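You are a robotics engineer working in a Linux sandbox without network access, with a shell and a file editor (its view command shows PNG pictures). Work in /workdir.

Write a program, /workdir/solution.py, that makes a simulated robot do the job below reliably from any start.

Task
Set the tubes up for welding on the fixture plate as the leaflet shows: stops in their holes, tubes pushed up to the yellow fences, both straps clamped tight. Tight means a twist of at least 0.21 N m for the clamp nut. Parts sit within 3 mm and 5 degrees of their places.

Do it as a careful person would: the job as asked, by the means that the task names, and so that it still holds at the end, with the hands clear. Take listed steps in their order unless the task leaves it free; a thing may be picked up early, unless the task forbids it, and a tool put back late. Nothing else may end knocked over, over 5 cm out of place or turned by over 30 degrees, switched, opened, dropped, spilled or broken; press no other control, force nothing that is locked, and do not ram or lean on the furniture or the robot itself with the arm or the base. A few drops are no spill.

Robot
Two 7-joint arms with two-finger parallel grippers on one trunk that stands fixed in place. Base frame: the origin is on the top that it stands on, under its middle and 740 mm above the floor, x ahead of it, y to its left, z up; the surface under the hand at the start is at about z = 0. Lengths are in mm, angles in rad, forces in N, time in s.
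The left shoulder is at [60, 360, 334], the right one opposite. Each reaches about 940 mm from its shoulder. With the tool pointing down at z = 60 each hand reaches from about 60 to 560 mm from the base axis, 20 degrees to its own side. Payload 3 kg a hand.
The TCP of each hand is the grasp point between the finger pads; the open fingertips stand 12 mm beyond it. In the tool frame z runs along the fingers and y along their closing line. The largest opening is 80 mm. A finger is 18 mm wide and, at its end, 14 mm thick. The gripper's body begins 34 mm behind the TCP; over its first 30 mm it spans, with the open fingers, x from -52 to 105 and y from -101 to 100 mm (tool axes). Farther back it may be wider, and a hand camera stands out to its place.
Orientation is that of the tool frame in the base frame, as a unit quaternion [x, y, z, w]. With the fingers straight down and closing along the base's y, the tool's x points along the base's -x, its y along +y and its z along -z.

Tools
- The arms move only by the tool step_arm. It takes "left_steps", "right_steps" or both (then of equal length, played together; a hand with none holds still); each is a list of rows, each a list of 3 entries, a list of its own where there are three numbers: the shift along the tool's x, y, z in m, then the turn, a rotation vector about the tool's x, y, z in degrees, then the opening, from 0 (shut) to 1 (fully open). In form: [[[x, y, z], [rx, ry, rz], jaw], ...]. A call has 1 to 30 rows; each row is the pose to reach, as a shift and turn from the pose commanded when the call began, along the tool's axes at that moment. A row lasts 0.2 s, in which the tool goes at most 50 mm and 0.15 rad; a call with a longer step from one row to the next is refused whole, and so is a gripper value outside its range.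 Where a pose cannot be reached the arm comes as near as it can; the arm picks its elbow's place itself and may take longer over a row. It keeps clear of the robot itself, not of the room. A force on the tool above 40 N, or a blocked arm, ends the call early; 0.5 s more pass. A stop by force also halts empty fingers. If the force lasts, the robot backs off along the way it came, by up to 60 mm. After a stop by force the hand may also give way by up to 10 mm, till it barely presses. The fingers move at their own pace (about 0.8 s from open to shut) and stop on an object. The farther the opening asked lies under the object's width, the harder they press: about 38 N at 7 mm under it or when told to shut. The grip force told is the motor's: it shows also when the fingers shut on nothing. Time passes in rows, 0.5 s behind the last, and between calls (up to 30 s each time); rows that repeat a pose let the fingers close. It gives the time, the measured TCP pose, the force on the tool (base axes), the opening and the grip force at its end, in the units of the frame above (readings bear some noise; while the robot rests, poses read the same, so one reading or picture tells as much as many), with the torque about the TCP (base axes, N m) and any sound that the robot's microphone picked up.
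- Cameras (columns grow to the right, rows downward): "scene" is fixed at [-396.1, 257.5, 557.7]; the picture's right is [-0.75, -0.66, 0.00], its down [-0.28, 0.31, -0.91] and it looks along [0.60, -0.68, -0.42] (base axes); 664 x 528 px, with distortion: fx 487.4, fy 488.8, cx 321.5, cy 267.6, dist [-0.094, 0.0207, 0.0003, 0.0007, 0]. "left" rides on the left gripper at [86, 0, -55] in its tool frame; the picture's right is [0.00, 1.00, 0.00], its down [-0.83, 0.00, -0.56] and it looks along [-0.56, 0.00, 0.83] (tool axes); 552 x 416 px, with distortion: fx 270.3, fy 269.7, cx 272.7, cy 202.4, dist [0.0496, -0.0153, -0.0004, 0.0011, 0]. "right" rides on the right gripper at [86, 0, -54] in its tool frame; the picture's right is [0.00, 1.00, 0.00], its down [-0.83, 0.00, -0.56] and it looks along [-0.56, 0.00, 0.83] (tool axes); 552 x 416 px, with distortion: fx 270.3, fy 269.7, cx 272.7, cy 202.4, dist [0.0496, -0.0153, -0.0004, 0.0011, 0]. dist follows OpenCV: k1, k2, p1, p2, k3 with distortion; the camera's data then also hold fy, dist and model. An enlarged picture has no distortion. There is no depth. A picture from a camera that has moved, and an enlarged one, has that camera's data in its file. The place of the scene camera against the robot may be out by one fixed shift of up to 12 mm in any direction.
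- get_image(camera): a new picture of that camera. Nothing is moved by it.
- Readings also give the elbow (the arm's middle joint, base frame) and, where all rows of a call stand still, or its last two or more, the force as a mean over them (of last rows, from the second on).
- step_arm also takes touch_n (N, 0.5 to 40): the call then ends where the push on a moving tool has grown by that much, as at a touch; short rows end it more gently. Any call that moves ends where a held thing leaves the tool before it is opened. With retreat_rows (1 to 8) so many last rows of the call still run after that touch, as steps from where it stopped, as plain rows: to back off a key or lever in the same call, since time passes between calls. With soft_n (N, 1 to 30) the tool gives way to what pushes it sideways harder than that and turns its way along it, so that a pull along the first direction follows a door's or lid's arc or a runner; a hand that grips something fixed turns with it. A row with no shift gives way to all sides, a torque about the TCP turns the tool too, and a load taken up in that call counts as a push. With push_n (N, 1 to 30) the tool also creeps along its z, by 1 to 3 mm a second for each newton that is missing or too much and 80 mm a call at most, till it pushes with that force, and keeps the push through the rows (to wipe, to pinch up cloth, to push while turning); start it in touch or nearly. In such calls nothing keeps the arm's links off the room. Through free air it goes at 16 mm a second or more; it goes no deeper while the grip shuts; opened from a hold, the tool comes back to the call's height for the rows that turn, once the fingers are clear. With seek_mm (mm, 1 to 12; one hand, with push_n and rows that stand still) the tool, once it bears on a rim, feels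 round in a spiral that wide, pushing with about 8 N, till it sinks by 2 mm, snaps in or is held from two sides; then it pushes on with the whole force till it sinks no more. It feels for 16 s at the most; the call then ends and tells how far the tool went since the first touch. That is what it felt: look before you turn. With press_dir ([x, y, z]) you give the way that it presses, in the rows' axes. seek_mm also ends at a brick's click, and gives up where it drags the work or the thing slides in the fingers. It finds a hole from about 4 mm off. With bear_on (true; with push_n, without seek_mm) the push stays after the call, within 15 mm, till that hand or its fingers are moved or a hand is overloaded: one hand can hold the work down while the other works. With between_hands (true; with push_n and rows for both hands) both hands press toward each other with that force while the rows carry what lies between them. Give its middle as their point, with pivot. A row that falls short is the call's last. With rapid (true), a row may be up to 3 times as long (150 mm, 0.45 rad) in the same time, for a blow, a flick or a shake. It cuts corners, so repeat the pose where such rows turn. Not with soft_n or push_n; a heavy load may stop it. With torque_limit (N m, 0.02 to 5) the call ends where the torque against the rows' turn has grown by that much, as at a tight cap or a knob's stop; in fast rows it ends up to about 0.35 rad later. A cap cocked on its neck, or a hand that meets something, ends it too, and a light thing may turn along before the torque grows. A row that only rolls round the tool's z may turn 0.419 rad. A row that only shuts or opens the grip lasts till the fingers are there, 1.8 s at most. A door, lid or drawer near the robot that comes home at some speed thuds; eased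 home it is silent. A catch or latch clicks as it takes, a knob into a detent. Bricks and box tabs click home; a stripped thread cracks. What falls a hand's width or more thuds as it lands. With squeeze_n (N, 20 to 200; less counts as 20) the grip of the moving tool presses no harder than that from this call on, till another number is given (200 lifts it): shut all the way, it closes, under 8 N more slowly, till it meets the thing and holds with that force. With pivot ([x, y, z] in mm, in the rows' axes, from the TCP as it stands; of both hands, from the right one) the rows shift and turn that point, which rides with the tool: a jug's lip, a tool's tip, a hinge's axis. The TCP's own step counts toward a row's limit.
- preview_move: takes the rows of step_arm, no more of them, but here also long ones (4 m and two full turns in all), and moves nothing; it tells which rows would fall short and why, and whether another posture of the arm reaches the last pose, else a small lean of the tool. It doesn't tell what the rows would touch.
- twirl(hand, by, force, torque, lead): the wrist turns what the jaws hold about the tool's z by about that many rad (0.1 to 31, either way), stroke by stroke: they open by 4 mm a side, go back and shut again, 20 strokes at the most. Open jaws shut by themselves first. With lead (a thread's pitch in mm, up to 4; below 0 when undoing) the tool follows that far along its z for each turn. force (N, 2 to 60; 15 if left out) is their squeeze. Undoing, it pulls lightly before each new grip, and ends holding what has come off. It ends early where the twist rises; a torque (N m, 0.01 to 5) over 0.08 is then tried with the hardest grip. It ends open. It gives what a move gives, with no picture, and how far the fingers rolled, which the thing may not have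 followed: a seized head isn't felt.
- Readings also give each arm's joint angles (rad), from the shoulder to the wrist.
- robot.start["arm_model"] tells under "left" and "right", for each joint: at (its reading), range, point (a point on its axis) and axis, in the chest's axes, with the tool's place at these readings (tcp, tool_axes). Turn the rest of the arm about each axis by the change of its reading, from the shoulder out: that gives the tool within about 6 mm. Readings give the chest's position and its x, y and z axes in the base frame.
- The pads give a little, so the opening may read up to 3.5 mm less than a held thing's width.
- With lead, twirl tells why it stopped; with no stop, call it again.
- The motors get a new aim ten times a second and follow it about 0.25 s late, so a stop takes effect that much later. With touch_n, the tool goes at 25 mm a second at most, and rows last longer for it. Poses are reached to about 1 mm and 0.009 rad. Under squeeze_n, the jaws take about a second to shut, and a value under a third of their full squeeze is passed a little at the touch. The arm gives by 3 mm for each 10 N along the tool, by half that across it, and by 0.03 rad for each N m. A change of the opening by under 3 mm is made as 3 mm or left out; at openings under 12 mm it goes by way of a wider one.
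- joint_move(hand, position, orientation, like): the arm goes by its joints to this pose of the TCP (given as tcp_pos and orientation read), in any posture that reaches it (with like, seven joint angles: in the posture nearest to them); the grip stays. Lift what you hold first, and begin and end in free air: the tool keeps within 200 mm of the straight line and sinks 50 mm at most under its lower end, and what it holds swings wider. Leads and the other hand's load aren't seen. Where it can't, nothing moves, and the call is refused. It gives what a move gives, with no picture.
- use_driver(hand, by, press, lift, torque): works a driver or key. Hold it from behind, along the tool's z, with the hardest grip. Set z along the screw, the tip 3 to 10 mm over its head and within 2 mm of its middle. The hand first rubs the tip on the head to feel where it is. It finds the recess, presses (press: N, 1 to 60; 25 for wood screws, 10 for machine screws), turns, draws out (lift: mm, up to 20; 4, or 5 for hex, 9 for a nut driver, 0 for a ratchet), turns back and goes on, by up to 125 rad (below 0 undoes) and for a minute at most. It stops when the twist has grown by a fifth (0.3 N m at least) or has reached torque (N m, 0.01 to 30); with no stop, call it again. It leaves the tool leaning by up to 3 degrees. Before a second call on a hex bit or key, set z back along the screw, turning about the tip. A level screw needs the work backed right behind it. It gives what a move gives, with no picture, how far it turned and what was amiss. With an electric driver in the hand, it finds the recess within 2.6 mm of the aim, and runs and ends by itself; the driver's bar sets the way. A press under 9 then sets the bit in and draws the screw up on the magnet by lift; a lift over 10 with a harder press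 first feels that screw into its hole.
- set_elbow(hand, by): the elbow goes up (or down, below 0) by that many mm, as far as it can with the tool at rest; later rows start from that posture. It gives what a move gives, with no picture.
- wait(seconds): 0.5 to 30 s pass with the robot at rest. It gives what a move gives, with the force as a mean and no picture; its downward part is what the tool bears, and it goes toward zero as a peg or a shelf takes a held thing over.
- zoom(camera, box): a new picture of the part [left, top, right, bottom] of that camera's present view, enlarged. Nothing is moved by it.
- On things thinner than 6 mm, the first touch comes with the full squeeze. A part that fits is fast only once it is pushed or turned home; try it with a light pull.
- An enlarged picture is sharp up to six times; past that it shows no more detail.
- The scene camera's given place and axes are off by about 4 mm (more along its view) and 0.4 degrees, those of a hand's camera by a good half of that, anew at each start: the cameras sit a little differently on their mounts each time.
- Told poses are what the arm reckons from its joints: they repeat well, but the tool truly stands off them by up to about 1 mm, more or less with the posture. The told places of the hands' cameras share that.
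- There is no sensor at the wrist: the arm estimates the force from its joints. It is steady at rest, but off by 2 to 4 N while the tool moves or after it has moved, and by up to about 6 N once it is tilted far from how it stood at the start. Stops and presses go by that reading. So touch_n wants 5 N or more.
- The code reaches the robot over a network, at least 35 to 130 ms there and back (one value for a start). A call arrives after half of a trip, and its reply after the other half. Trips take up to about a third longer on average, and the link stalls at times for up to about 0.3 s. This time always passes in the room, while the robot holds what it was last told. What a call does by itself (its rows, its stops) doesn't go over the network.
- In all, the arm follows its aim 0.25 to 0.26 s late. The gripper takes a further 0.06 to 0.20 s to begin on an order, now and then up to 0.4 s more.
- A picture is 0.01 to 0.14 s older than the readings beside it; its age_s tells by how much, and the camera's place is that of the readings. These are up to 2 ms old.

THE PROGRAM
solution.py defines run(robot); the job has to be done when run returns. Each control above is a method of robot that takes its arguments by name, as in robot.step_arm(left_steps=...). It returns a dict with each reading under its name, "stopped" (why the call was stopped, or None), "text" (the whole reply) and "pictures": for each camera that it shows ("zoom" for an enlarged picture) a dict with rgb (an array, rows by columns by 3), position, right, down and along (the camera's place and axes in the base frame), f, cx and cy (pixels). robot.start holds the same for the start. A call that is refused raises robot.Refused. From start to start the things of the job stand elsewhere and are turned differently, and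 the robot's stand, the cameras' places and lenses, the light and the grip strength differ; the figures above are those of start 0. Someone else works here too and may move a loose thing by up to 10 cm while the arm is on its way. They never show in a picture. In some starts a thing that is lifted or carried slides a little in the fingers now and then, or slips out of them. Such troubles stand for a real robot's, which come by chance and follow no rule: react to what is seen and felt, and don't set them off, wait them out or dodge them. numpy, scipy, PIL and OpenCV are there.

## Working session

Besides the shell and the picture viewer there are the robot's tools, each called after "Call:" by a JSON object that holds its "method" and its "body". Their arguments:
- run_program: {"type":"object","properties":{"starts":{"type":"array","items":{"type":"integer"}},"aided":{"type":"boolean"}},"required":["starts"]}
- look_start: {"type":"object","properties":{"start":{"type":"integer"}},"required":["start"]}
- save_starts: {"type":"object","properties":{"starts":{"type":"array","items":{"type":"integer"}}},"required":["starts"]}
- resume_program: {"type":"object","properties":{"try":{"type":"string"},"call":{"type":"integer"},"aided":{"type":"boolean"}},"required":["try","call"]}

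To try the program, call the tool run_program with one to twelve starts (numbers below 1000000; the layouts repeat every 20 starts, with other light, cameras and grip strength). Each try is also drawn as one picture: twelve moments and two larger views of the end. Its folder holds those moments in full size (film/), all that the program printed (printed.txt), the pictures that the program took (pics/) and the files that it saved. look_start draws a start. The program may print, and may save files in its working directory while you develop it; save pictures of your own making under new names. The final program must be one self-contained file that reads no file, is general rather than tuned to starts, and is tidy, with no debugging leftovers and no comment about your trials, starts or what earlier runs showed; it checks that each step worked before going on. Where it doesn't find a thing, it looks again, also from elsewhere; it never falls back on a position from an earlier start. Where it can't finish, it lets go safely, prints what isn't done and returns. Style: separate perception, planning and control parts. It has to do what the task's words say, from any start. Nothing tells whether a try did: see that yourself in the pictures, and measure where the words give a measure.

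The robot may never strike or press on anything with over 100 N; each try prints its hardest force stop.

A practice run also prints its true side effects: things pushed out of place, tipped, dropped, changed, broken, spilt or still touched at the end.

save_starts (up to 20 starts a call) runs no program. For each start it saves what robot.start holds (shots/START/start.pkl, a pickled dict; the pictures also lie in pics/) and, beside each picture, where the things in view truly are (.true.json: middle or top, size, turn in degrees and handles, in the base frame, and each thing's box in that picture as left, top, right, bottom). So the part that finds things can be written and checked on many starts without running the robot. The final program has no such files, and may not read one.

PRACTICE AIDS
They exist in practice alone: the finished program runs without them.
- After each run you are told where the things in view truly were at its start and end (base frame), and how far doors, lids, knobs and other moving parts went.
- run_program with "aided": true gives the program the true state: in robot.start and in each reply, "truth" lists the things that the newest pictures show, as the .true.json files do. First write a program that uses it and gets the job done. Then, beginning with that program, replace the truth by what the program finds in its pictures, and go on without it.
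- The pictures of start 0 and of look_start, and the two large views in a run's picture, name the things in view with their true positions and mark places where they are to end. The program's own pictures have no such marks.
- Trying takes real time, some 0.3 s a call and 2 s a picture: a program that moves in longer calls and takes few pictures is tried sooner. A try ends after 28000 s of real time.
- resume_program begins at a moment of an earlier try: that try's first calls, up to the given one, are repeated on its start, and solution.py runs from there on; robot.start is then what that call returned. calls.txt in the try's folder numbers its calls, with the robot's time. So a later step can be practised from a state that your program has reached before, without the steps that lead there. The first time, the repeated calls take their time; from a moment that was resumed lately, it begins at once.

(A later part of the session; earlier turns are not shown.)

```bash
cd /workdir && cat src/80_job.py
```

```text
# ======================================================================================
# The job: the leaflet's steps
# ======================================================================================

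ATTEMPTS = 10            # at one step
SETBACKS = 40            # in all
ERRANDS = 8              # to get at one part
OVERSHOOT = 1.2          # of a push against a fence
ASIDE, ASKEW = 2.6, np.radians(4)        # by which a part may be seen off its place

# How far above its place a part may first touch, and from how high it may be let go.
FIRST_TOUCH = {LONG_TUBE: 9, STRAP: 26, NUT: 7}
LAST_DROP = {STOP: 4, LONG_TUBE: 8, SHORT_TUBE: 7, STRAP: 5, NUT: SEATED}

STEPS = ([("put_in", STOP, seat) for seat in STOP_SEATS]
         + [("put_in", LONG_TUBE, FAR_TUBE_SEAT), ("push_home", LONG_TUBE, FAR_TUBE_SEAT),
            ("put_in", LONG_TUBE, NEAR_TUBE_SEAT), ("push_back", LONG_TUBE, NEAR_TUBE_SEAT)]
         + [("put_in", SHORT_TUBE, seat) for seat in SHORT_TUBE_SEATS]
         + [("look_over", LONG_TUBE, NEAR_TUBE_SEAT),
            ("push_home", SHORT_TUBE, SHORT_TUBE_SEATS[0]),
            ("push_home", LONG_TUBE, NEAR_TUBE_SEAT), ("check", LONG_TUBE, NEAR_TUBE_SEAT)]
         + [("put_in", STRAP, seat) for seat in STRAP_SEATS] + [("check", STRAP, STRAP_SEATS[-1])]
         + [(action, NUT, seat) for seat in NUT_SEATS for action in ("put_in", "tighten")]
         + [("check", NUT, NUT_SEATS[-1])])


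def drop_points(seat):
    """Where a part may be let go for a seat, as shifts along the plate's axes with costs."""
    if seat is FAR_TUBE_SEAT:
        return [((-21, -9, 0), 0.0)]
    if seat is NEAR_TUBE_SEAT:
        return [((x, -y, 0), y / 50) for x in (20, 28) for y in (9, 50, 80, 110)]
    if seat is SHORT_TUBE_SEATS[0]:
        return [((-0.6, -0.8, z), z / 2) for z in (5.5, 9.5)]
    if seat in SHORT_TUBE_SEATS:
        return [((-0.6, 0, 0), 0.0)]
    if seat in NUT_SEATS:
        return [((0, 0, THREAD_RUN), 0.0)]
    return [((0, 0, 0), 0.0)]


class Job:
    def __init__(self, robot):
        self.robot = robot
        self.hand = Hand(robot)
        self.scene = Scene()
        self.planner = Planner(self.scene)
        self.lookout = Lookout(self.hand, self.planner)

    # ---- moving one part ----

    def go_to(self, station):
        try:
            self.hand.travel(station, self.scene.solids())
        except Misfit:
            self.planner.failed.append(station.tool)
            raise

    def check_way(self, way, station, part=None):
        """Makes sure that a way which has been shifted is still free and in reach."""
        room = hand_clearance(between(way, 7), station.opening, self.scene.solids(part)).min()
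        if room < 0.3:
            raise Misfit("there is less room for the hand than it seemed")
        if not self.hand.reaches(*way):
            self.planner.failed.append(way[-1])
            self.hand.dead_ends.append(self.hand.joints)
            raise Misfit("the arm cannot follow the way")

    def hover_over(self, part, station):
        """Goes to a station and looks again; returns its way, fitted to the part."""
        self.go_to(station)
        planned = part.pose
        try:
            self.lookout.remeasure(part)
        except Trouble:
            self.planner.failed.append(station.tool)
            raise
        motion = part.pose @ planned.inverse()
        if part.kind.is_round and part.is_upright and planned.R[2, 2] > 0.9:
            motion = Pose(part.pose.p - planned.p)
        if np.trace(motion.R) < 2.9:
            raise Misfit(f"{part} lies otherwise than it seemed")
        way = station.moved(motion)
        self.check_way(way, station, part)
        return way

    def pick(self, transfer):
        part = transfer.part
        way = self.hover_over(part, transfer.pick)
        if self.hand.descend(way) > SEATED:
            self.planner.failed.append(way[-1])
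            raise Trouble(f"the fingers met something beside {part}")
        off = self.hand.pose.twist_to(way[-1]) * (1, 0, 1, 0, 1, 0)
        self.hand.grasp(part.kind, Pose().nudged(off) @ transfer.grip.tool.inverse())
        self.scene.parts.remove(part)
        self.hand.withdraw()
        if self.hand.was_stopped("passed its limit"):
            self.planner.failed.append(way[-1])
            self.hand.way_out = way[-2::-1]
            self.hand.sink(way[-1], step=3)
            self.let_go(transfer.pick, part.pose)
            raise Trouble(f"{part} does not come up")

    def carry(self, targets, station=None, exactly=True):
        """Brings the held part over one of the targets; returns the way down and the station."""
        hand, scene = self.hand, self.scene
        for _ in range(3):
            station = station or self.planner.placing(hand.held, hand.held.pose.inverse(), targets)
            if station is None:
                break
            try:
                self.go_to(station)
                shift = plate_shift(self.lookout.measure_held(exactly), scene)
                way = station.moved(station.label.shifted(shift)
                                    @ hand.held.pose.inverse() @ station.tool.inverse())
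                self.check_way(way, station)
                return way, station
            except Misfit:
                station = None
        return None

    def lower(self, way):
        """Sets the held part down, and tells whether it is deep enough to be let go."""
        hand, kind = self.hand, self.hand.held.kind
        if kind is STOP:
            hand.peck(way, PIN_LENGTH)
        elif kind is SHORT_TUBE:
            hand.tuck_in(way, *tucking(way[-1], hand.held, self.scene.plate))
        elif hand.descend(way, FIRST_TOUCH[kind]) > LAST_DROP[kind] and kind.bore:
            hand.feel_for_stud()
        hand.check_hold()
        if hand.is_blocked:
            self.planner.failed.append(way[-1])
        return hand.pose.p[2] - way[-1].p[2] <= LAST_DROP[kind]

    def let_go(self, station, rest):
        """Opens the fingers; the part drops to the level of the given pose."""
        kind, pose = self.hand.held.kind, self.hand.release(station.opening)
        level = Rotation.align_vectors([rest.R[:, 2]], [pose.R[:, 2]])[0].as_matrix()
        self.scene.parts.append(Part(kind, Pose((*pose.p[:2], rest.p[2]), level @ pose.R)))
        return self.scene.parts[-1]

    def set_aside(self, station=None):
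        """Lays the held part on the bare bench, or as near to it as the fingers allow."""
        hand = self.hand
        carried = station and self.carry([], station, exactly=False)
        for rise in (0, 3, 10, 25):
            choices = ([(pose.shifted(rise * UP), cost) for pose, cost in places]
                       for places in self.planner.resting_places(hand.held))
            carried = carried or first(self.carry(places, exactly=False) for places in choices)
            if carried:
                way, station = carried
                hand.descend([*way[:-1], way[-1].shifted(-rise * UP)], 4 + rise)
                self.let_go(station, station.label.shifted(-rise * UP))
                return hand.withdraw()
        raise Trouble(f"the {hand.held.kind.name} cannot be set down in this grip")

    def drag(self, stroke):
        hand, part = self.hand, stroke.part
        way = self.hover_over(part, stroke.station)
        rise = max(hand.descend(way[:3]), 0)
        if rise > 2 * SEATED:
            self.planner.failed.append(way[2])
            raise Trouble(f"the fingers met something above {part}")
        hand.draw(*(pose.shifted(rise * UP) for pose in way[2:4]))
        hand.way_out = way[4:]
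        hand.withdraw()
        part.pose = part.pose.shifted(way[3].p - way[2].p)
        self.lookout.remeasure(part)

    def shove(self, stroke, firmly=True):
        """Pushes a part against something firm, or else creeps up to the stroke's very end."""
        hand, way = self.hand, stroke.station.way
        self.go_to(stroke.station)
        self.check_way(way, stroke.station, stroke.part)
        if hand.descend(way[:3]) > SEATED:
            self.planner.failed.append(way[2])
            raise Trouble(f"the fingers met something beside {stroke.part}")
        heading = unit(way[3].p - way[2].p)
        hand.way_out = way[4:]
        hand.move(way[3].shifted((OVERSHOOT if firmly else -OVERSHOOT) * heading),
                  step=4, rest=1, touch_n=FIRM_TOUCH)
        if not firmly:
            hand.creep(way[3], heading, 2 * HOLE_PITCH if stroke.station.opening else 0)
        hand.move(hand.commanded.shifted(-3 * heading), step=3)
        hand.withdraw()
        stroke.part.pose = stroke.target

    def rake(self, raking):
        hand, station = self.hand, raking.stroke.station
        self.pick(raking.rake)
        self.go_to(station)
        self.lookout.measure_held(exactly=True)
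        start = station.way[2]
        shift = (start @ RAKE_GRIP.tool.inverse())(RAKE_TIP) - (start @ hand.held.pose)(RAKE_TIP)
        way = [pose.shifted(shift) for pose in station.way]
        self.check_way(way, station, raking.part)
        if hand.descend(way[:3]) < 8:
            hand.way_out = way[4:]
            hand.move(way[3], step=3, rest=2, touch_n=FIRM_TOUCH)
        else:
            self.planner.failed.append(way[2])
        hand.withdraw()
        raking.part.pose = raking.stroke.target
        self.set_aside(raking.rake.place)
        self.lookout.survey()

    def run_errand(self, errand):
        if errand.part.seat:
            self.scene.unseat(errand.part)
        if isinstance(errand, Transfer):
            self.pick(errand)
            self.set_aside(errand.place)
        elif isinstance(errand, Raking):
            self.rake(errand)
        elif errand.is_drag:
            self.drag(errand)
        else:
            self.shove(errand)

    def fetch(self, kind, targets):
        """Picks a part up in a grip that suits the targets, after making room if need be."""
        for _ in range(ERRANDS):
            if kind in (STRAP, NUT) and self.open_steps()[0][1] is not kind:
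                raise Misfit("what had to make way goes back first")
            parts = self.scene.loose(kind)
            parts = list(filter(self.scene.is_on_plate, parts)) or parts
            if not parts:
                raise Trouble(f"no loose {kind.name} is to be seen")
            transfer = self.planner.transfer(parts, targets)
            if transfer:
                self.pick(transfer)
                return transfer.place
            errand = first(map(self.planner.freeing, parts))
            if errand is None:
                break
            self.run_errand(errand)
        raise Trouble(f"no {kind.name} can be gripped")

    # ---- the steps ----

    def put_in(self, kind, seat):
        """Brings a part to its seat, or next to it if it is to be pushed or screwed home."""
        plate = self.scene.plate
        self.make_way(kind, seat)
        targets = [(plate @ seat.shifted(shift), cost) for shift, cost in drop_points(seat)]
        station = self.fetch(kind, targets)
        for _ in range(3 if kind is SHORT_TUBE else 2):
            carried = self.carry(targets, station)
            if not carried:
                raise Trouble(f"the {kind.name} cannot be put in with this grip")
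            way, station = carried
            if self.lower(way):
                break
            station = None
        else:
            raise Trouble(f"the {kind.name} does not go down into its place")
        rest = plate @ seat
        if kind is NUT:
            rest = rest.shifted((THREAD_RUN - self.hand.start_thread(self.scene.furniture)) * UP)
        part = self.let_go(station, rest)
        part.seat = seat
        if kind.is_round:
            part.pose = rest

    def make_way(self, kind, seat):
        """Takes stray parts off the plate, and those that bar the way to a seat."""
        scene = self.scene
        barring = scene.barring(kind, seat)
        if seat in STOP_SEATS[:2] and scene.seated(NEAR_TUBE_SEAT):
            self.push_home(LONG_TUBE, NEAR_TUBE_SEAT)
            if not self.planner.can_seat(kind, seat):
                barring = scene.barring(LONG_TUBE, NEAR_TUBE_SEAT)
        for part in barring:
            scene.unseat(part)
        for _ in range(ERRANDS):
            errand = first(self.planner.freeing(part, 2 * (kind is STRAP or not part.kind.is_round))
                           for part in sorted(scene.loose(), key=lambda p: p.kind is LONG_TUBE)
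                           if part.kind is not kind and scene.is_on_plate(part))
            if errand is None:
                break
            self.run_errand(errand)
        if kind is LONG_TUBE and any(map(scene.is_on_plate, scene.loose(SHORT_TUBE))):
            raise Trouble("a short tube bars the way for a long one")

    def push_home(self, kind, seat):
        """Pushes a tube up to the left fence and across to its place, till it is seen there.

        The near tube goes across first, so that it does not rub along its stops.
        """
        part, place = self.scene.seated(seat), self.scene.plate @ seat
        for tolerance in (1.1, 1.1, 1.5, 1.9, 2.1, 2.3, 2.6):
            self.lookout.inspect(part)
            along, across, _ = part.pose.R.T @ (place.p - part.pose.p)
            askew = abs(np.sin(part.pose.yaw - place.yaw)) * kind.half[0]
            is_short = kind is LONG_TUBE and abs(along) > tolerance + 0.3
            is_aside = abs(across) + askew / 2 > tolerance
            if not is_short and not is_aside:
                return
            across_first = is_aside and not (is_short and seat is FAR_TUBE_SEAT)
            stroke = (across_first and self.planner.closing_up(part, across)
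                      or is_short and self.planner.shoving(part, 0, along))
            if stroke:
                (self.drag if stroke.is_drag else self.shove)(stroke)
        raise Trouble(f"{part} does not go home")

    def push_back(self, _, seat):
        """Brings the near tube close to its stops, so that the short ones fit in.

        A push against the stops would lift them out of their holes.
        """
        scene, tube = self.scene, self.scene.seated(seat)
        if all(map(scene.seated, SHORT_TUBE_SEATS)):
            return
        for tolerance in (0.5, 0.5, 0.5, 0.6, 0.6, 0.7, 0.8, 0.9, 1.0):
            self.lookout.inspect(tube)
            along = tube.pose.inverse()(scene.plate(seat.p))[0]
            if abs(along) > 14:
                stroke = self.planner.shoving(tube, 0, along - 7 * np.sign(along))
            elif scene.gaps_at_stops(tube).max() > tolerance:
                stroke = self.planner.backing(tube)
            else:
                return self.look_over()
            if stroke:
                self.shove(stroke, firmly=False)
        raise Trouble(f"{tube} does not go back to its stops")

    def reach_round(self, nut):
        """Brings the open fingers round a nut; returns their winder, the station and the way."""
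        hand, station = self.hand, self.planner.turning(nut)
        if station is None:
            raise Trouble(f"there is no room to turn {nut}")
        self.planner.failed.append(station.tool)
        self.go_to(station)
        way = station.moved(Pose(plate_shift(hand.look(), self.scene)))
        self.check_way(way, station, nut)
        height = hand.feel_nut(way)
        hand.set_opening(station.opening)
        if hand.descend([*way[:-1], way[-1].shifted(max(height, 0) * UP)]) > SEATED:
            raise Trouble(f"the fingers met something beside {nut}")
        return Winder(hand, way[-1].p, height, self.scene.furniture), station, way

    def tighten(self, _, seat):
        """Runs a nut down on its strap, draws it tight and proves it."""
        nut = self.scene.seated(seat)
        winder, station, way = self.reach_round(nut)
        try:
            winder.run_down()
        finally:
            nut.pose = (self.scene.plate @ seat).shifted(winder.centre - winder.seat)
        winder.draw_tight()
        winder.prove()
        self.go_to(station)
        if self.hand.feel_nut(way) > SEATED:
            raise Misfit(f"{nut} is not down on its strap")

    def square(self, strap):
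        """Eases the nut on a strap that has turned under it, and pushes the strap straight."""
        nut = self.scene.nut_over(strap)
        nut.done.clear()
        winder = self.reach_round(nut)[0]
        if winder.height < SEATED:
            winder.loosen()
        for _ in range(7):
            self.lookout.inspect(strap)
            if self.scene.off_seat(strap, strap.seat)[2] < ASKEW / 2:
                return
            stroke = self.planner.squaring(strap)
            if stroke:
                self.shove(stroke, firmly=False)
        raise Trouble(f"{strap} does not come straight")

    def look_over(self, *_):
        self.lookout.check_fixture()

    def check(self, *_):
        """Measures all parts on the fixture, and opens the steps again for those that are off."""
        scene = self.scene
        self.look_over()
        for part in scene.parts:
            if part.seat is not None and not part.kind.is_round:
                along, across, turn = scene.off_seat(part, part.seat)
                if np.hypot(along, across) > ASIDE or turn > ASKEW:
                    if part.kind is not STRAP:
                        scene.reopen(part)
                    elif turn > ASKEW and scene.nut_over(part):
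                        self.square(part)
                    else:
                        scene.unseat(part)
                    raise Misfit(f"{part} was {np.hypot(along, across):.1f} mm and "
                                 f"{np.degrees(turn):.1f} degrees off")

    def open_steps(self):
        return [(action, kind, seat) for action, kind, seat in STEPS
                if not self.scene.seated(seat)
                or action not in {"put_in", *self.scene.seated(seat).done}]

    def free_hand(self):
        self.hand.withdraw()
        if self.hand.held:
            self.set_aside()

    def recover(self, attempt):
        """After trouble: empties the hand and looks round."""
        for _ in range(3):
            try:
                self.free_hand()
                return self.lookout.survey(attempt)
            except Trouble as trouble:
                print(f"Once more: {trouble}.")
        raise Trouble("the hand cannot get free")

    def work(self):
        """Takes the first open step, till none is left."""
        rest_left_arm(self.robot)
        self.lookout.first_survey()
        setbacks = []
        while self.open_steps():
            action, kind, seat = step = self.open_steps()[0]
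            if setbacks.count(step) >= ATTEMPTS or len(setbacks) >= SETBACKS:
                raise Trouble(f"the attempts with the {kind.name} have run out")
            try:
                getattr(self, action)(kind, seat)
                self.hand.withdraw()
                self.scene.seated(seat).done.add(action)
            except Misfit as misfit:
                print(f"Planning anew: {misfit}.")
                setbacks.append(step)
                if self.hand.held:
                    self.recover(len(setbacks))
            except Trouble as trouble:
                print(f"Looking again: {trouble}.")
                setbacks.append(step)
                self.recover(len(setbacks))

    def run(self):
        try:
            self.work()
            print("The tubes are set up and both straps are clamped.")
        except Trouble as trouble:
            print(f"The job is not finished: {trouble}.")
            print("Not done: " + ", ".join(f"{action.replace('_', ' ')} ({kind.name})"
                                           for action, kind, _ in self.open_steps()) + ".")
            try:
                self.free_hand()
            except Trouble as further:
                print(f"The hand stays as it is: {further}.")


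def run(robot):
    Job(robot).run()
```

```bash
cd /workdir && cat src/62_hand.py src/70_lookout.py
```

```text
class Hand(Arm):
    """The working arm, which moves among things, grips them and carries a camera."""

    def __init__(self, robot):
        super().__init__(robot, "right")
        self.wood = None
        self.held = None             # a part, with its pose in the tool's frame
        self.squeeze = 0.0           # of the latest grasp
        self.way_out = []            # poses that lead back into free air
        self.dead_ends = []          # postures from which the arm could not go on

    def view_of(self, picture):
        if self.wood is None:
            self.wood = wood_chroma(picture)
        return View(picture, self.pose, self.readings, self.opening, self.wood, self.calibration)

    def look(self):
        return self.view_of(self.robot.get_image(camera=self.side)["pictures"][self.side])

    @property
    def load(self):
        return self.held.balls if self.held else NO_LOAD

    def check_hold(self):
        if self.held and self.opening < self.held.kind.width - 6:
            kind, self.held = self.held.kind, None
            raise Trouble(f"the {kind.name} is not in the fingers")

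    def travel(self, station, solids):
        """Goes through free air to the first pose of a station."""
        self.withdraw()
        if not self.held and abs(self.opening - station.opening) > 1.0:
            self.set_opening(station.opening)
        costs = station.costs + 0.5 * joint_distance(station.postures, self.joints)
        for joints in self.dead_ends:
            costs += 3.0 * (np.abs(station.postures - joints)[:, :6].max(1) < 0.4)
        for _ in range(3):
            goal = station.postures[costs.argmin()]
            path = PathFinder(solids, self.opening, self.load, self.joints, goal).find()
            if path and all(map(self.take_leg, path)):
                return
            costs = costs + 3.0 * (joint_distance(station.postures, goal) < 0.5)
        raise Misfit("there is no free path for the arm")

    def take_leg(self, joints):
        """False if the leg is refused. Where the arm meets something, it goes back."""
        before = self.joints
        arrived = self.swing_to(joints)
        self.check_hold()
        if not arrived and self.joints is not before and self.reply["stopped"]:
            reason = self.reply["stopped"]
            self.swing_to(before)
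            raise Trouble(f"the arm met something on its way ({reason})")
        return arrived

    def sink(self, *targets, step, firm_below=np.inf):
        """Goes down through the targets till it touches; if that is low enough, it tries firmly."""
        if self.move(*targets, step=step, rest=1, touch_n=TOUCH):
            return True
        if self.is_blocked or self.pose.p[2] > targets[-1].p[2] + firm_below:
            return False
        return self.move(*(pose for pose in targets[:-1] if pose.p[2] < self.pose.p[2] - 1),
                         targets[-1], step=min(step, 3), rest=1, touch_n=FIRM_TOUCH)

    def descend(self, way, pause=4.0, firm_below=np.inf):
        """Follows a way down, and tells by how much it ended above the last pose."""
        self.way_out = way[-2::-1]
        return self.close_in(way, pause, firm_below)

    def close_in(self, way, pause, firm_below):
        """Pauses shortly before the end of a way, and corrects for how far it is off there."""
        if self.sink(*way[:-1], way[-1].shifted(pause * UP), step=5):
            wanted = way[-1] @ self.pose.inverse() @ self.commanded
            self.sink(wanted.shifted(pause * UP), wanted, step=1.6, firm_below=firm_below)
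        self.check_hold()
        return self.pose.p[2] - way[-1].p[2]

    def peck(self, way, depth):
        """Puts a pin into its hole; from the rim it is lifted and tried a little aside."""
        above, inside = depth + 3.5, depth - 4
        gap = self.descend(way, above, inside)
        for aside in PECKS:
            if inside < gap < above and not self.is_blocked:
                gap = self.close_in([way[-1].shifted(aside)], above, inside)

    def tuck_in(self, way, entry, *further):
        """Follows a way down whose last stretch leads through some poses in light contact."""
        if self.descend([*way[:-1], entry], 9) < SEATED:
            correction = self.commanded @ entry.inverse()
            if self.move(*(correction @ pose for pose in further), step=1.6, touch_n=FIRM_TOUCH):
                self.sink(correction @ way[-1], step=2.5, firm_below=12)

    def creep(self, goal, heading, lever):
        """Closes the last small gap to a pose, so that no point within the lever goes past it."""
        for _ in range(4):
            askew = abs(goal.R[2] @ goal.twist_to(self.pose)[3:])
            missing = (goal.p - self.pose.p) @ heading - lever * askew
            step = min(0.75 * missing, 1.0, (goal.p - self.commanded.p) @ heading + 0.3)
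            if step > 0.18 and missing < 3.5:
                self.move(self.commanded.shifted(step * heading), rest=1)

    def withdraw(self):
        """Goes back into free air the way it came."""
        way, self.way_out = self.way_out, []
        if way:
            sideways = (self.commanded.p - way[0].p) * (1, 1, 0)
            above = Pose(way[0].p + sideways, self.commanded.R)
            if not self.move(above, *way[1:], step=12):
                self.check_hold()
                self.move(above, *way[1:], step=6)
            self.check_hold()

    def grasp(self, kind, pose):
        self.set_opening(0.0)
        self.held, self.squeeze = Part(kind, pose), float(self.reply["right_finger_force"])
        self.check_hold()

    def release(self, opening):
        """Lets go, and tells where the part was."""
        pose, self.held = self.pose @ self.held.pose, None
        self.set_opening(opening)
        return pose

    def draw(self, start, end):
        """Moves along a part's top, on which the arm's spring presses the fingertips."""
        if self.move(start.shifted(-DRAG_PRESS * UP), step=1.6, rest=2):
            self.move(end.shifted(-DRAG_PRESS * UP), step=4, rest=1)

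    def feel_for_stud(self):
        if not self.is_blocked:
            down = (self.commanded.R.T @ -UP).tolist()
            self.play([self.commanded] * 3, push_n=12, press_dir=down, seek_mm=4)

    def roll(self, centre, angle, pace, lead=0.0, **options):
        """Turns about the upright through a point, clockwise from above, by pace rad a row.

        It goes down by the lead for each full turn, and tells how far it has turned.
        """
        if abs(angle) < 0.05:
            return 0.0
        start = Pose(centre, tool_axes(self.commanded.yaw + np.pi))
        turns, before = np.linspace(0, angle, int(abs(angle) / pace) + 2)[1:], self.pose.yaw
        rows = [start @ Pose(turn * lead / (2 * np.pi) * UP, rot_z(turn)) for turn in turns]
        self.play(self.rows([start], 4.0) + rows + rows[-1:], **options)
        return wrap(before - self.pose.yaw - angle / 2) + angle / 2

    def feel_nut(self, way):
        """Touches a nut's top with the shut fingers; tells how far it stands above its seat."""
        on_top = way[-1].shifted((FINGER_REACH + NUT.half[2] - NUT_GRIP.p[2]) * UP)
        self.set_opening(0.0)
        gap = self.descend([*way[:-1], on_top.shifted(-3 * UP)], THREAD_RUN + 10) - 3
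        self.withdraw()
        return gap

    def start_thread(self, solids):
        """Turns the held nut back on the stud's tip, then on; tells how far it has gone down."""
        centre = self.commanded.p - UP
        back, on = 0.9 * roll_range(self.joints, NUT_OPENING + 8, solids)
        back = self.roll(centre, np.clip(on - 3.0, back, 0), 0.15)
        turned = self.roll(centre, min(on - back, 3.0), 0.12, THREAD_LEAD,
                           torque_limit=BINDING_TWIST)
        self.check_hold()
        return turned * THREAD_LEAD / (2 * np.pi)


class Winder:
    """Turns the nut between the open fingers, in strokes that all begin in the same posture."""

    def __init__(self, hand, seat, height, solids):
        self.hand = hand
        self.seat, self.height = seat, height    # of the TCP, at a tight nut and above that
        back, on = roll_range(hand.joints, NUT_OPENING + 6, solids)
        self.span = min(0.8 * (on - back), STROKE)
        if self.span < 0.5:
            raise Misfit("the hand has no room to roll")
        hand.roll(self.centre, (back + on - self.span) / 2, 0.2)
        self.posture = hand.joints

    @property
    def centre(self):
        return self.seat + max(self.height, 0) * UP

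    def take_posture(self):
        """Undoes the drift of the elbow, which would else bring some joint to its end."""
        hand, tool = self.hand, Postures(self.posture).tool()
        joints = follow(self.posture, tool, Pose(self.centre, tool_axes(tool.yaw + np.pi)))[0]
        if np.abs(hand.joints - joints).max() > 0.08:
            hand.take_leg(joints)
        if np.linalg.norm(hand.pose.p - self.centre) > 3.0:
            raise Misfit("the hand does not stay over the nut")

    def stroke(self, pace, **options):
        """Grips, turns, lets go and rolls back; tells how far, and whether the twist stopped it."""
        hand = self.hand
        self.take_posture()
        hand.grasp(NUT, NUT_GRIP.inverse())
        lead = THREAD_LEAD if self.height > 0.3 else 0.0
        turned = hand.roll(self.centre, self.span, pace, lead, **options)
        has_stalled, is_blocked = hand.was_stopped("torque"), hand.is_blocked
        hand.release(NUT_OPENING)
        if is_blocked or turned < 0.3 and not has_stalled:
            raise Misfit("the arm cannot follow the turn")
        self.height -= turned * THREAD_LEAD / (2 * np.pi)
        hand.roll(self.centre, -turned, 0.25)
        return turned, has_stalled

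    def run_down(self):
        """Turns the nut till it stalls near its seat, or a full turn farther than it can go."""
        stalls = 0
        while self.height > (1.5 if stalls >= 2 else -THREAD_LEAD):
            if stalls > 5:
                raise Trouble("the nut binds on its stud")
            turned, has_stalled = self.stroke(0.12, torque_limit=BINDING_TWIST)
            stalls = (stalls if turned < 1.0 else 0) + 1 if has_stalled else 0
        self.height = 0.0

    def draw_tight(self):
        """Brisk strokes, in which the pads rattle over the knurls; a weak grip needs more."""
        due = 30 * min(21 / self.hand.squeeze, 1) ** 3
        while due > 0:
            due -= self.stroke(0.4)[0]

    def prove(self):
        if not any(self.stroke(0.12, torque_limit=PROOF_TWIST)[1] for _ in range(6)):
            raise Trouble("the nut does not withstand the twist")

    def loosen(self):
        """Turns the nut back by some two turns, in brisk strokes."""
        hand = self.hand
        for _ in range(round(4 * np.pi / self.span)):
            self.take_posture()
            turned = hand.roll(self.centre, self.span, 0.25)
            hand.grasp(NUT, NUT_GRIP.inverse())
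            hand.roll(self.centre, -turned, 0.4)
            hand.release(NUT_OPENING)


def rest_left_arm(robot):
    arm = Arm(robot, "left")
    raised = arm.pose.shifted((LEFT_HAND_REST[2] - arm.pose.p[2]) * UP)
    if not arm.move(raised, Pose(LEFT_HAND_REST, arm.pose.R), step=45):
        raise Trouble("the left arm did not get out of the way")


# ======================================================================================
# The job: looking round
# ======================================================================================

ANYTHING_ON_THE_BENCH = block((-2000, 2000), (-2000, 2000), (0, TALLEST))
ANY_LOW_THING = block((-2000, 2000), (-2000, 2000), (0, 70))
SURVEY_SHIFTS = ((0, 0), (-50, 45), (25, 85), (-85, 0))
CLOSE_PITCHES = (26, 14, 34)
CALIBRATION_VIEWS = ((0, 30, 200), (-90, 30, 250), (180, 20, 230), (90, 0, 190), (0, 0, 190),
                     (-90, 0, 190))      # yaw and pitch in degrees, distance


class Lookout:
    """Takes the hand camera round and keeps the scene up to date."""

    def __init__(self, hand, planner):
        self.hand, self.planner, self.scene = hand, planner, planner.scene

    def view(self, point, distance, yaws, pitches, solids):
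        """A list of one view of the point, or of none if the camera cannot get there."""
        station = self.planner.viewing(np.array(point, float), distance, yaws, pitches, solids)
        if station is None:
            return []
        try:
            self.hand.travel(station, solids)
        except Misfit:
            return []
        return [self.hand.look()]

    def high_view(self, x, y, yaw, height=450):
        scene = self.scene
        solids = (scene.solids() + [ANY_LOW_THING] if scene.parts
                  else wall_solids(scene.bench) + [ANYTHING_ON_THE_BENCH])
        return self.view((x, y, 0), height, (yaw, yaw + 45, yaw - 45), (34, 22, 10), solids)

    def find_fixture(self):
        """Until the walls are seen, only the room that the arm takes up counts as free."""
        arm = Postures(self.hand.joints)
        x, y, _, radius = np.hstack([arm.link_balls(), arm.on_tool(COARSE_HAND_BALLS)])[0].T
        self.scene.bench = np.array([(0, max(*(x + radius), 650)), (min(*(y - radius), -600), 0)])
        views = []
        for x, y in ((280, -400), (280, -250), (330, -470), (280, -50)):
            views += self.high_view(x, y, 0, 480)
            self.scene.plate = find_plate(views[-1:])
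            if self.scene.plate:
                return views[-1:]
        raise Trouble("the fixture plate is not to be seen")

    def sweep(self, views, exploring=False, shift=(0, 0)):
        """Adds views from above that cover the job's share of the bench."""
        x, y, _ = self.scene.plate((-85, -110, 0))
        for stand in range(len(views), 6):
            if exploring:
                self.scene.bench = find_bench(views)
            (_, back), (right, _) = self.scene.bench
            stands = [(x, y, 0), (x, right + 190, 0), (x + 240, y, 180),
                      (back - 190, right + 170, 180), (back - 190, y + 400, 180),
                      (x - 40, y + 400, 0)]
            views += self.high_view(*(stands[stand] + np.r_[shift, 0]))
        return views

    def first_survey(self):
        """Finds the fixed things, calibrates the camera on the plate, then finds the parts."""
        scene = self.scene
        views = self.sweep(self.find_fixture(), exploring=True)
        self.find_furniture(views)
        close = [view for yaw, pitch, distance in CALIBRATION_VIEWS for view in self.view(
            scene.plate((-30, -125, 0)), distance, yaw + np.array([0, 30, -30]),
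            (pitch, pitch + 15), scene.furniture + [ANY_LOW_THING])]
        self.hand.calibration, scene.plate = calibrate(views + close, scene.plate)
        self.find_furniture(views)
        self.take_stock(views)
        if not scene.is_complete:
            self.survey(1)

    def find_furniture(self, views):
        scene = self.scene
        scene.bench = find_bench(views)
        scene.furniture = fixture_solids(scene.plate) + wall_solids(scene.bench)
        scene.furniture += filter(None, [find_block(views, scene.plate)])
        scene.furniture += find_leaflets(views, scene.bench, scene.furniture + ROBOT_BASES)

    def take_stock(self, views):
        scene = self.scene
        scene.parts = [p for p in scene.parts if p.seat is not None] + find_parts(views, scene)
        for tube, seat in itertools.product(scene.loose(LONG_TUBE), SEATS[LONG_TUBE]):
            if not scene.seated(seat) and np.less(scene.off_seat(tube, seat), (60, 25, 0.15)).all():
                tube.seat = seat
        scene.clutter = []
        scene.clutter = find_clutter(views, scene.bench, scene.solids()[1:] + ROBOT_BASES)
        scene.bare = find_bare_bench(views, scene)

    def survey(self, attempt=0):
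        """Finds the parts anew, from further places as long as one is missing."""
        views = []
        for k in range(attempt, attempt + 2):
            views += self.sweep([], shift=SURVEY_SHIFTS[k % len(SURVEY_SHIFTS)])
            self.review_seats(views)
            self.take_stock(views)
            if self.scene.is_complete:
                return

    def review_seats(self, views):
        """Finds out which seats are taken; False if a part has left its seat."""
        scene, all_there = self.scene, True
        for kind, seat in ((kind, seat) for kind in KINDS for seat in SEATS[kind]):
            part = scene.seated(seat)
            if not part and kind is LONG_TUBE:
                continue
            place = scene.plate @ seat.shifted(THREAD_RUN * (kind is NUT) * UP)
            fit = settle(part or Part(kind, place, seat), views, scene.solids(part), 5.0)
            if fit.seen < 0.35:
                continue
            if part and fit.match < (0.3 if kind is NUT else 0.55):
                scene.unseat(part)
                all_there = False
            elif part and not kind.is_round:
                if kind is LONG_TUBE and np.abs(fit.part.ends - part.ends).max() > 2.5:
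                    scene.reopen(part)
                part.pose = fit.part.pose
            elif not part and fit.match > (0.35 if kind is NUT else 0.78) and np.less(
                    scene.off_seat(fit.part, seat), (5, 5, 0.1)).all():
                scene.parts.append(fit.part)
        return all_there

    def check_fixture(self):
        """Looks the fixture over from close by, for parts that are not down in their seats."""
        scene = self.scene
        views = [view for y, yaw in ((-35, 0), (-125, 180), (-165, 0))
                 for view in self.view(scene.plate((-50, y, 25)), 230,
                                       yaw + np.array([0, 30, -30, 180]), CLOSE_PITCHES,
                                       scene.solids())]
        for view in views:
            view.camera = view.camera.shifted(-plate_shift(view, scene))
        for part in scene.parts:
            can_be_told = part.seat and part.kind is not NUT and len(views) > 1
            fit = can_be_told and unseated(part, views, scene)
            if fit:
                part.pose = fit.part.pose
                scene.unseat(part)
                raise Misfit(f"{part} is not down in its place")
        if not self.review_seats(views):
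            raise Trouble("a part has left its place")

    def remeasure(self, part):
        """Corrects the poses of a part under the hand and of its neighbours."""
        views = [self.hand.look()]
        for other in sorted(self.scene.loose(), key=lambda p: p is part):
            if other is not part and clearance(part.balls[None], other.solids)[0] < 50:
                fit = fit_part(other, views, self.scene.solids(other), ON_A_LEVEL, 4.0)
                if fit.match > 0.8 and fit.seen > 0.6:
                    other.pose = fit.part.pose
        fit = settle(part, views, self.scene.solids(part))
        least = 0.25 if part.seat else 0.45 if part.kind is STOP else 0.6
        if fit.match < least or fit.seen < 0.15:
            raise Trouble(f"{part} is no longer there")
        part.pose = fit.part.pose

    def measure_held(self, exactly):
        """Corrects the held part's pose in the hand, and returns the view."""
        hand = self.hand
        part = Part(hand.held.kind, hand.pose @ hand.held.pose)
        views = [hand.look()]
        fit = fit_held(part, views)
        if fit.match > (0.4 if part.kind.is_round else 0.5):
            hand.held.pose = hand.pose.inverse() @ fit.part.pose
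        elif exactly:
            raise Trouble(f"the {part.kind.name} sits askew in the fingers")
        return views[0]

    def inspect(self, part):
        """Measures a part on the fixture from above."""
        yaws = np.degrees(part.pose.yaw) + np.array([90, -90, 60, -60, 120, -120, 0, 180])
        views = self.view(part.pose.p, 130 + part.kind.size[0] / 2.5, yaws, CLOSE_PITCHES,
                          self.scene.solids())
        if not views:
            raise Trouble(f"{part} cannot be looked at")
        fit = settle(part, views, self.scene.solids(part))
        if fit.match < 0.6:
            raise Trouble(f"{part} is not to be seen where it was put")
        part.pose = fit.part.pose.shifted(-plate_shift(views[0], self.scene))
```

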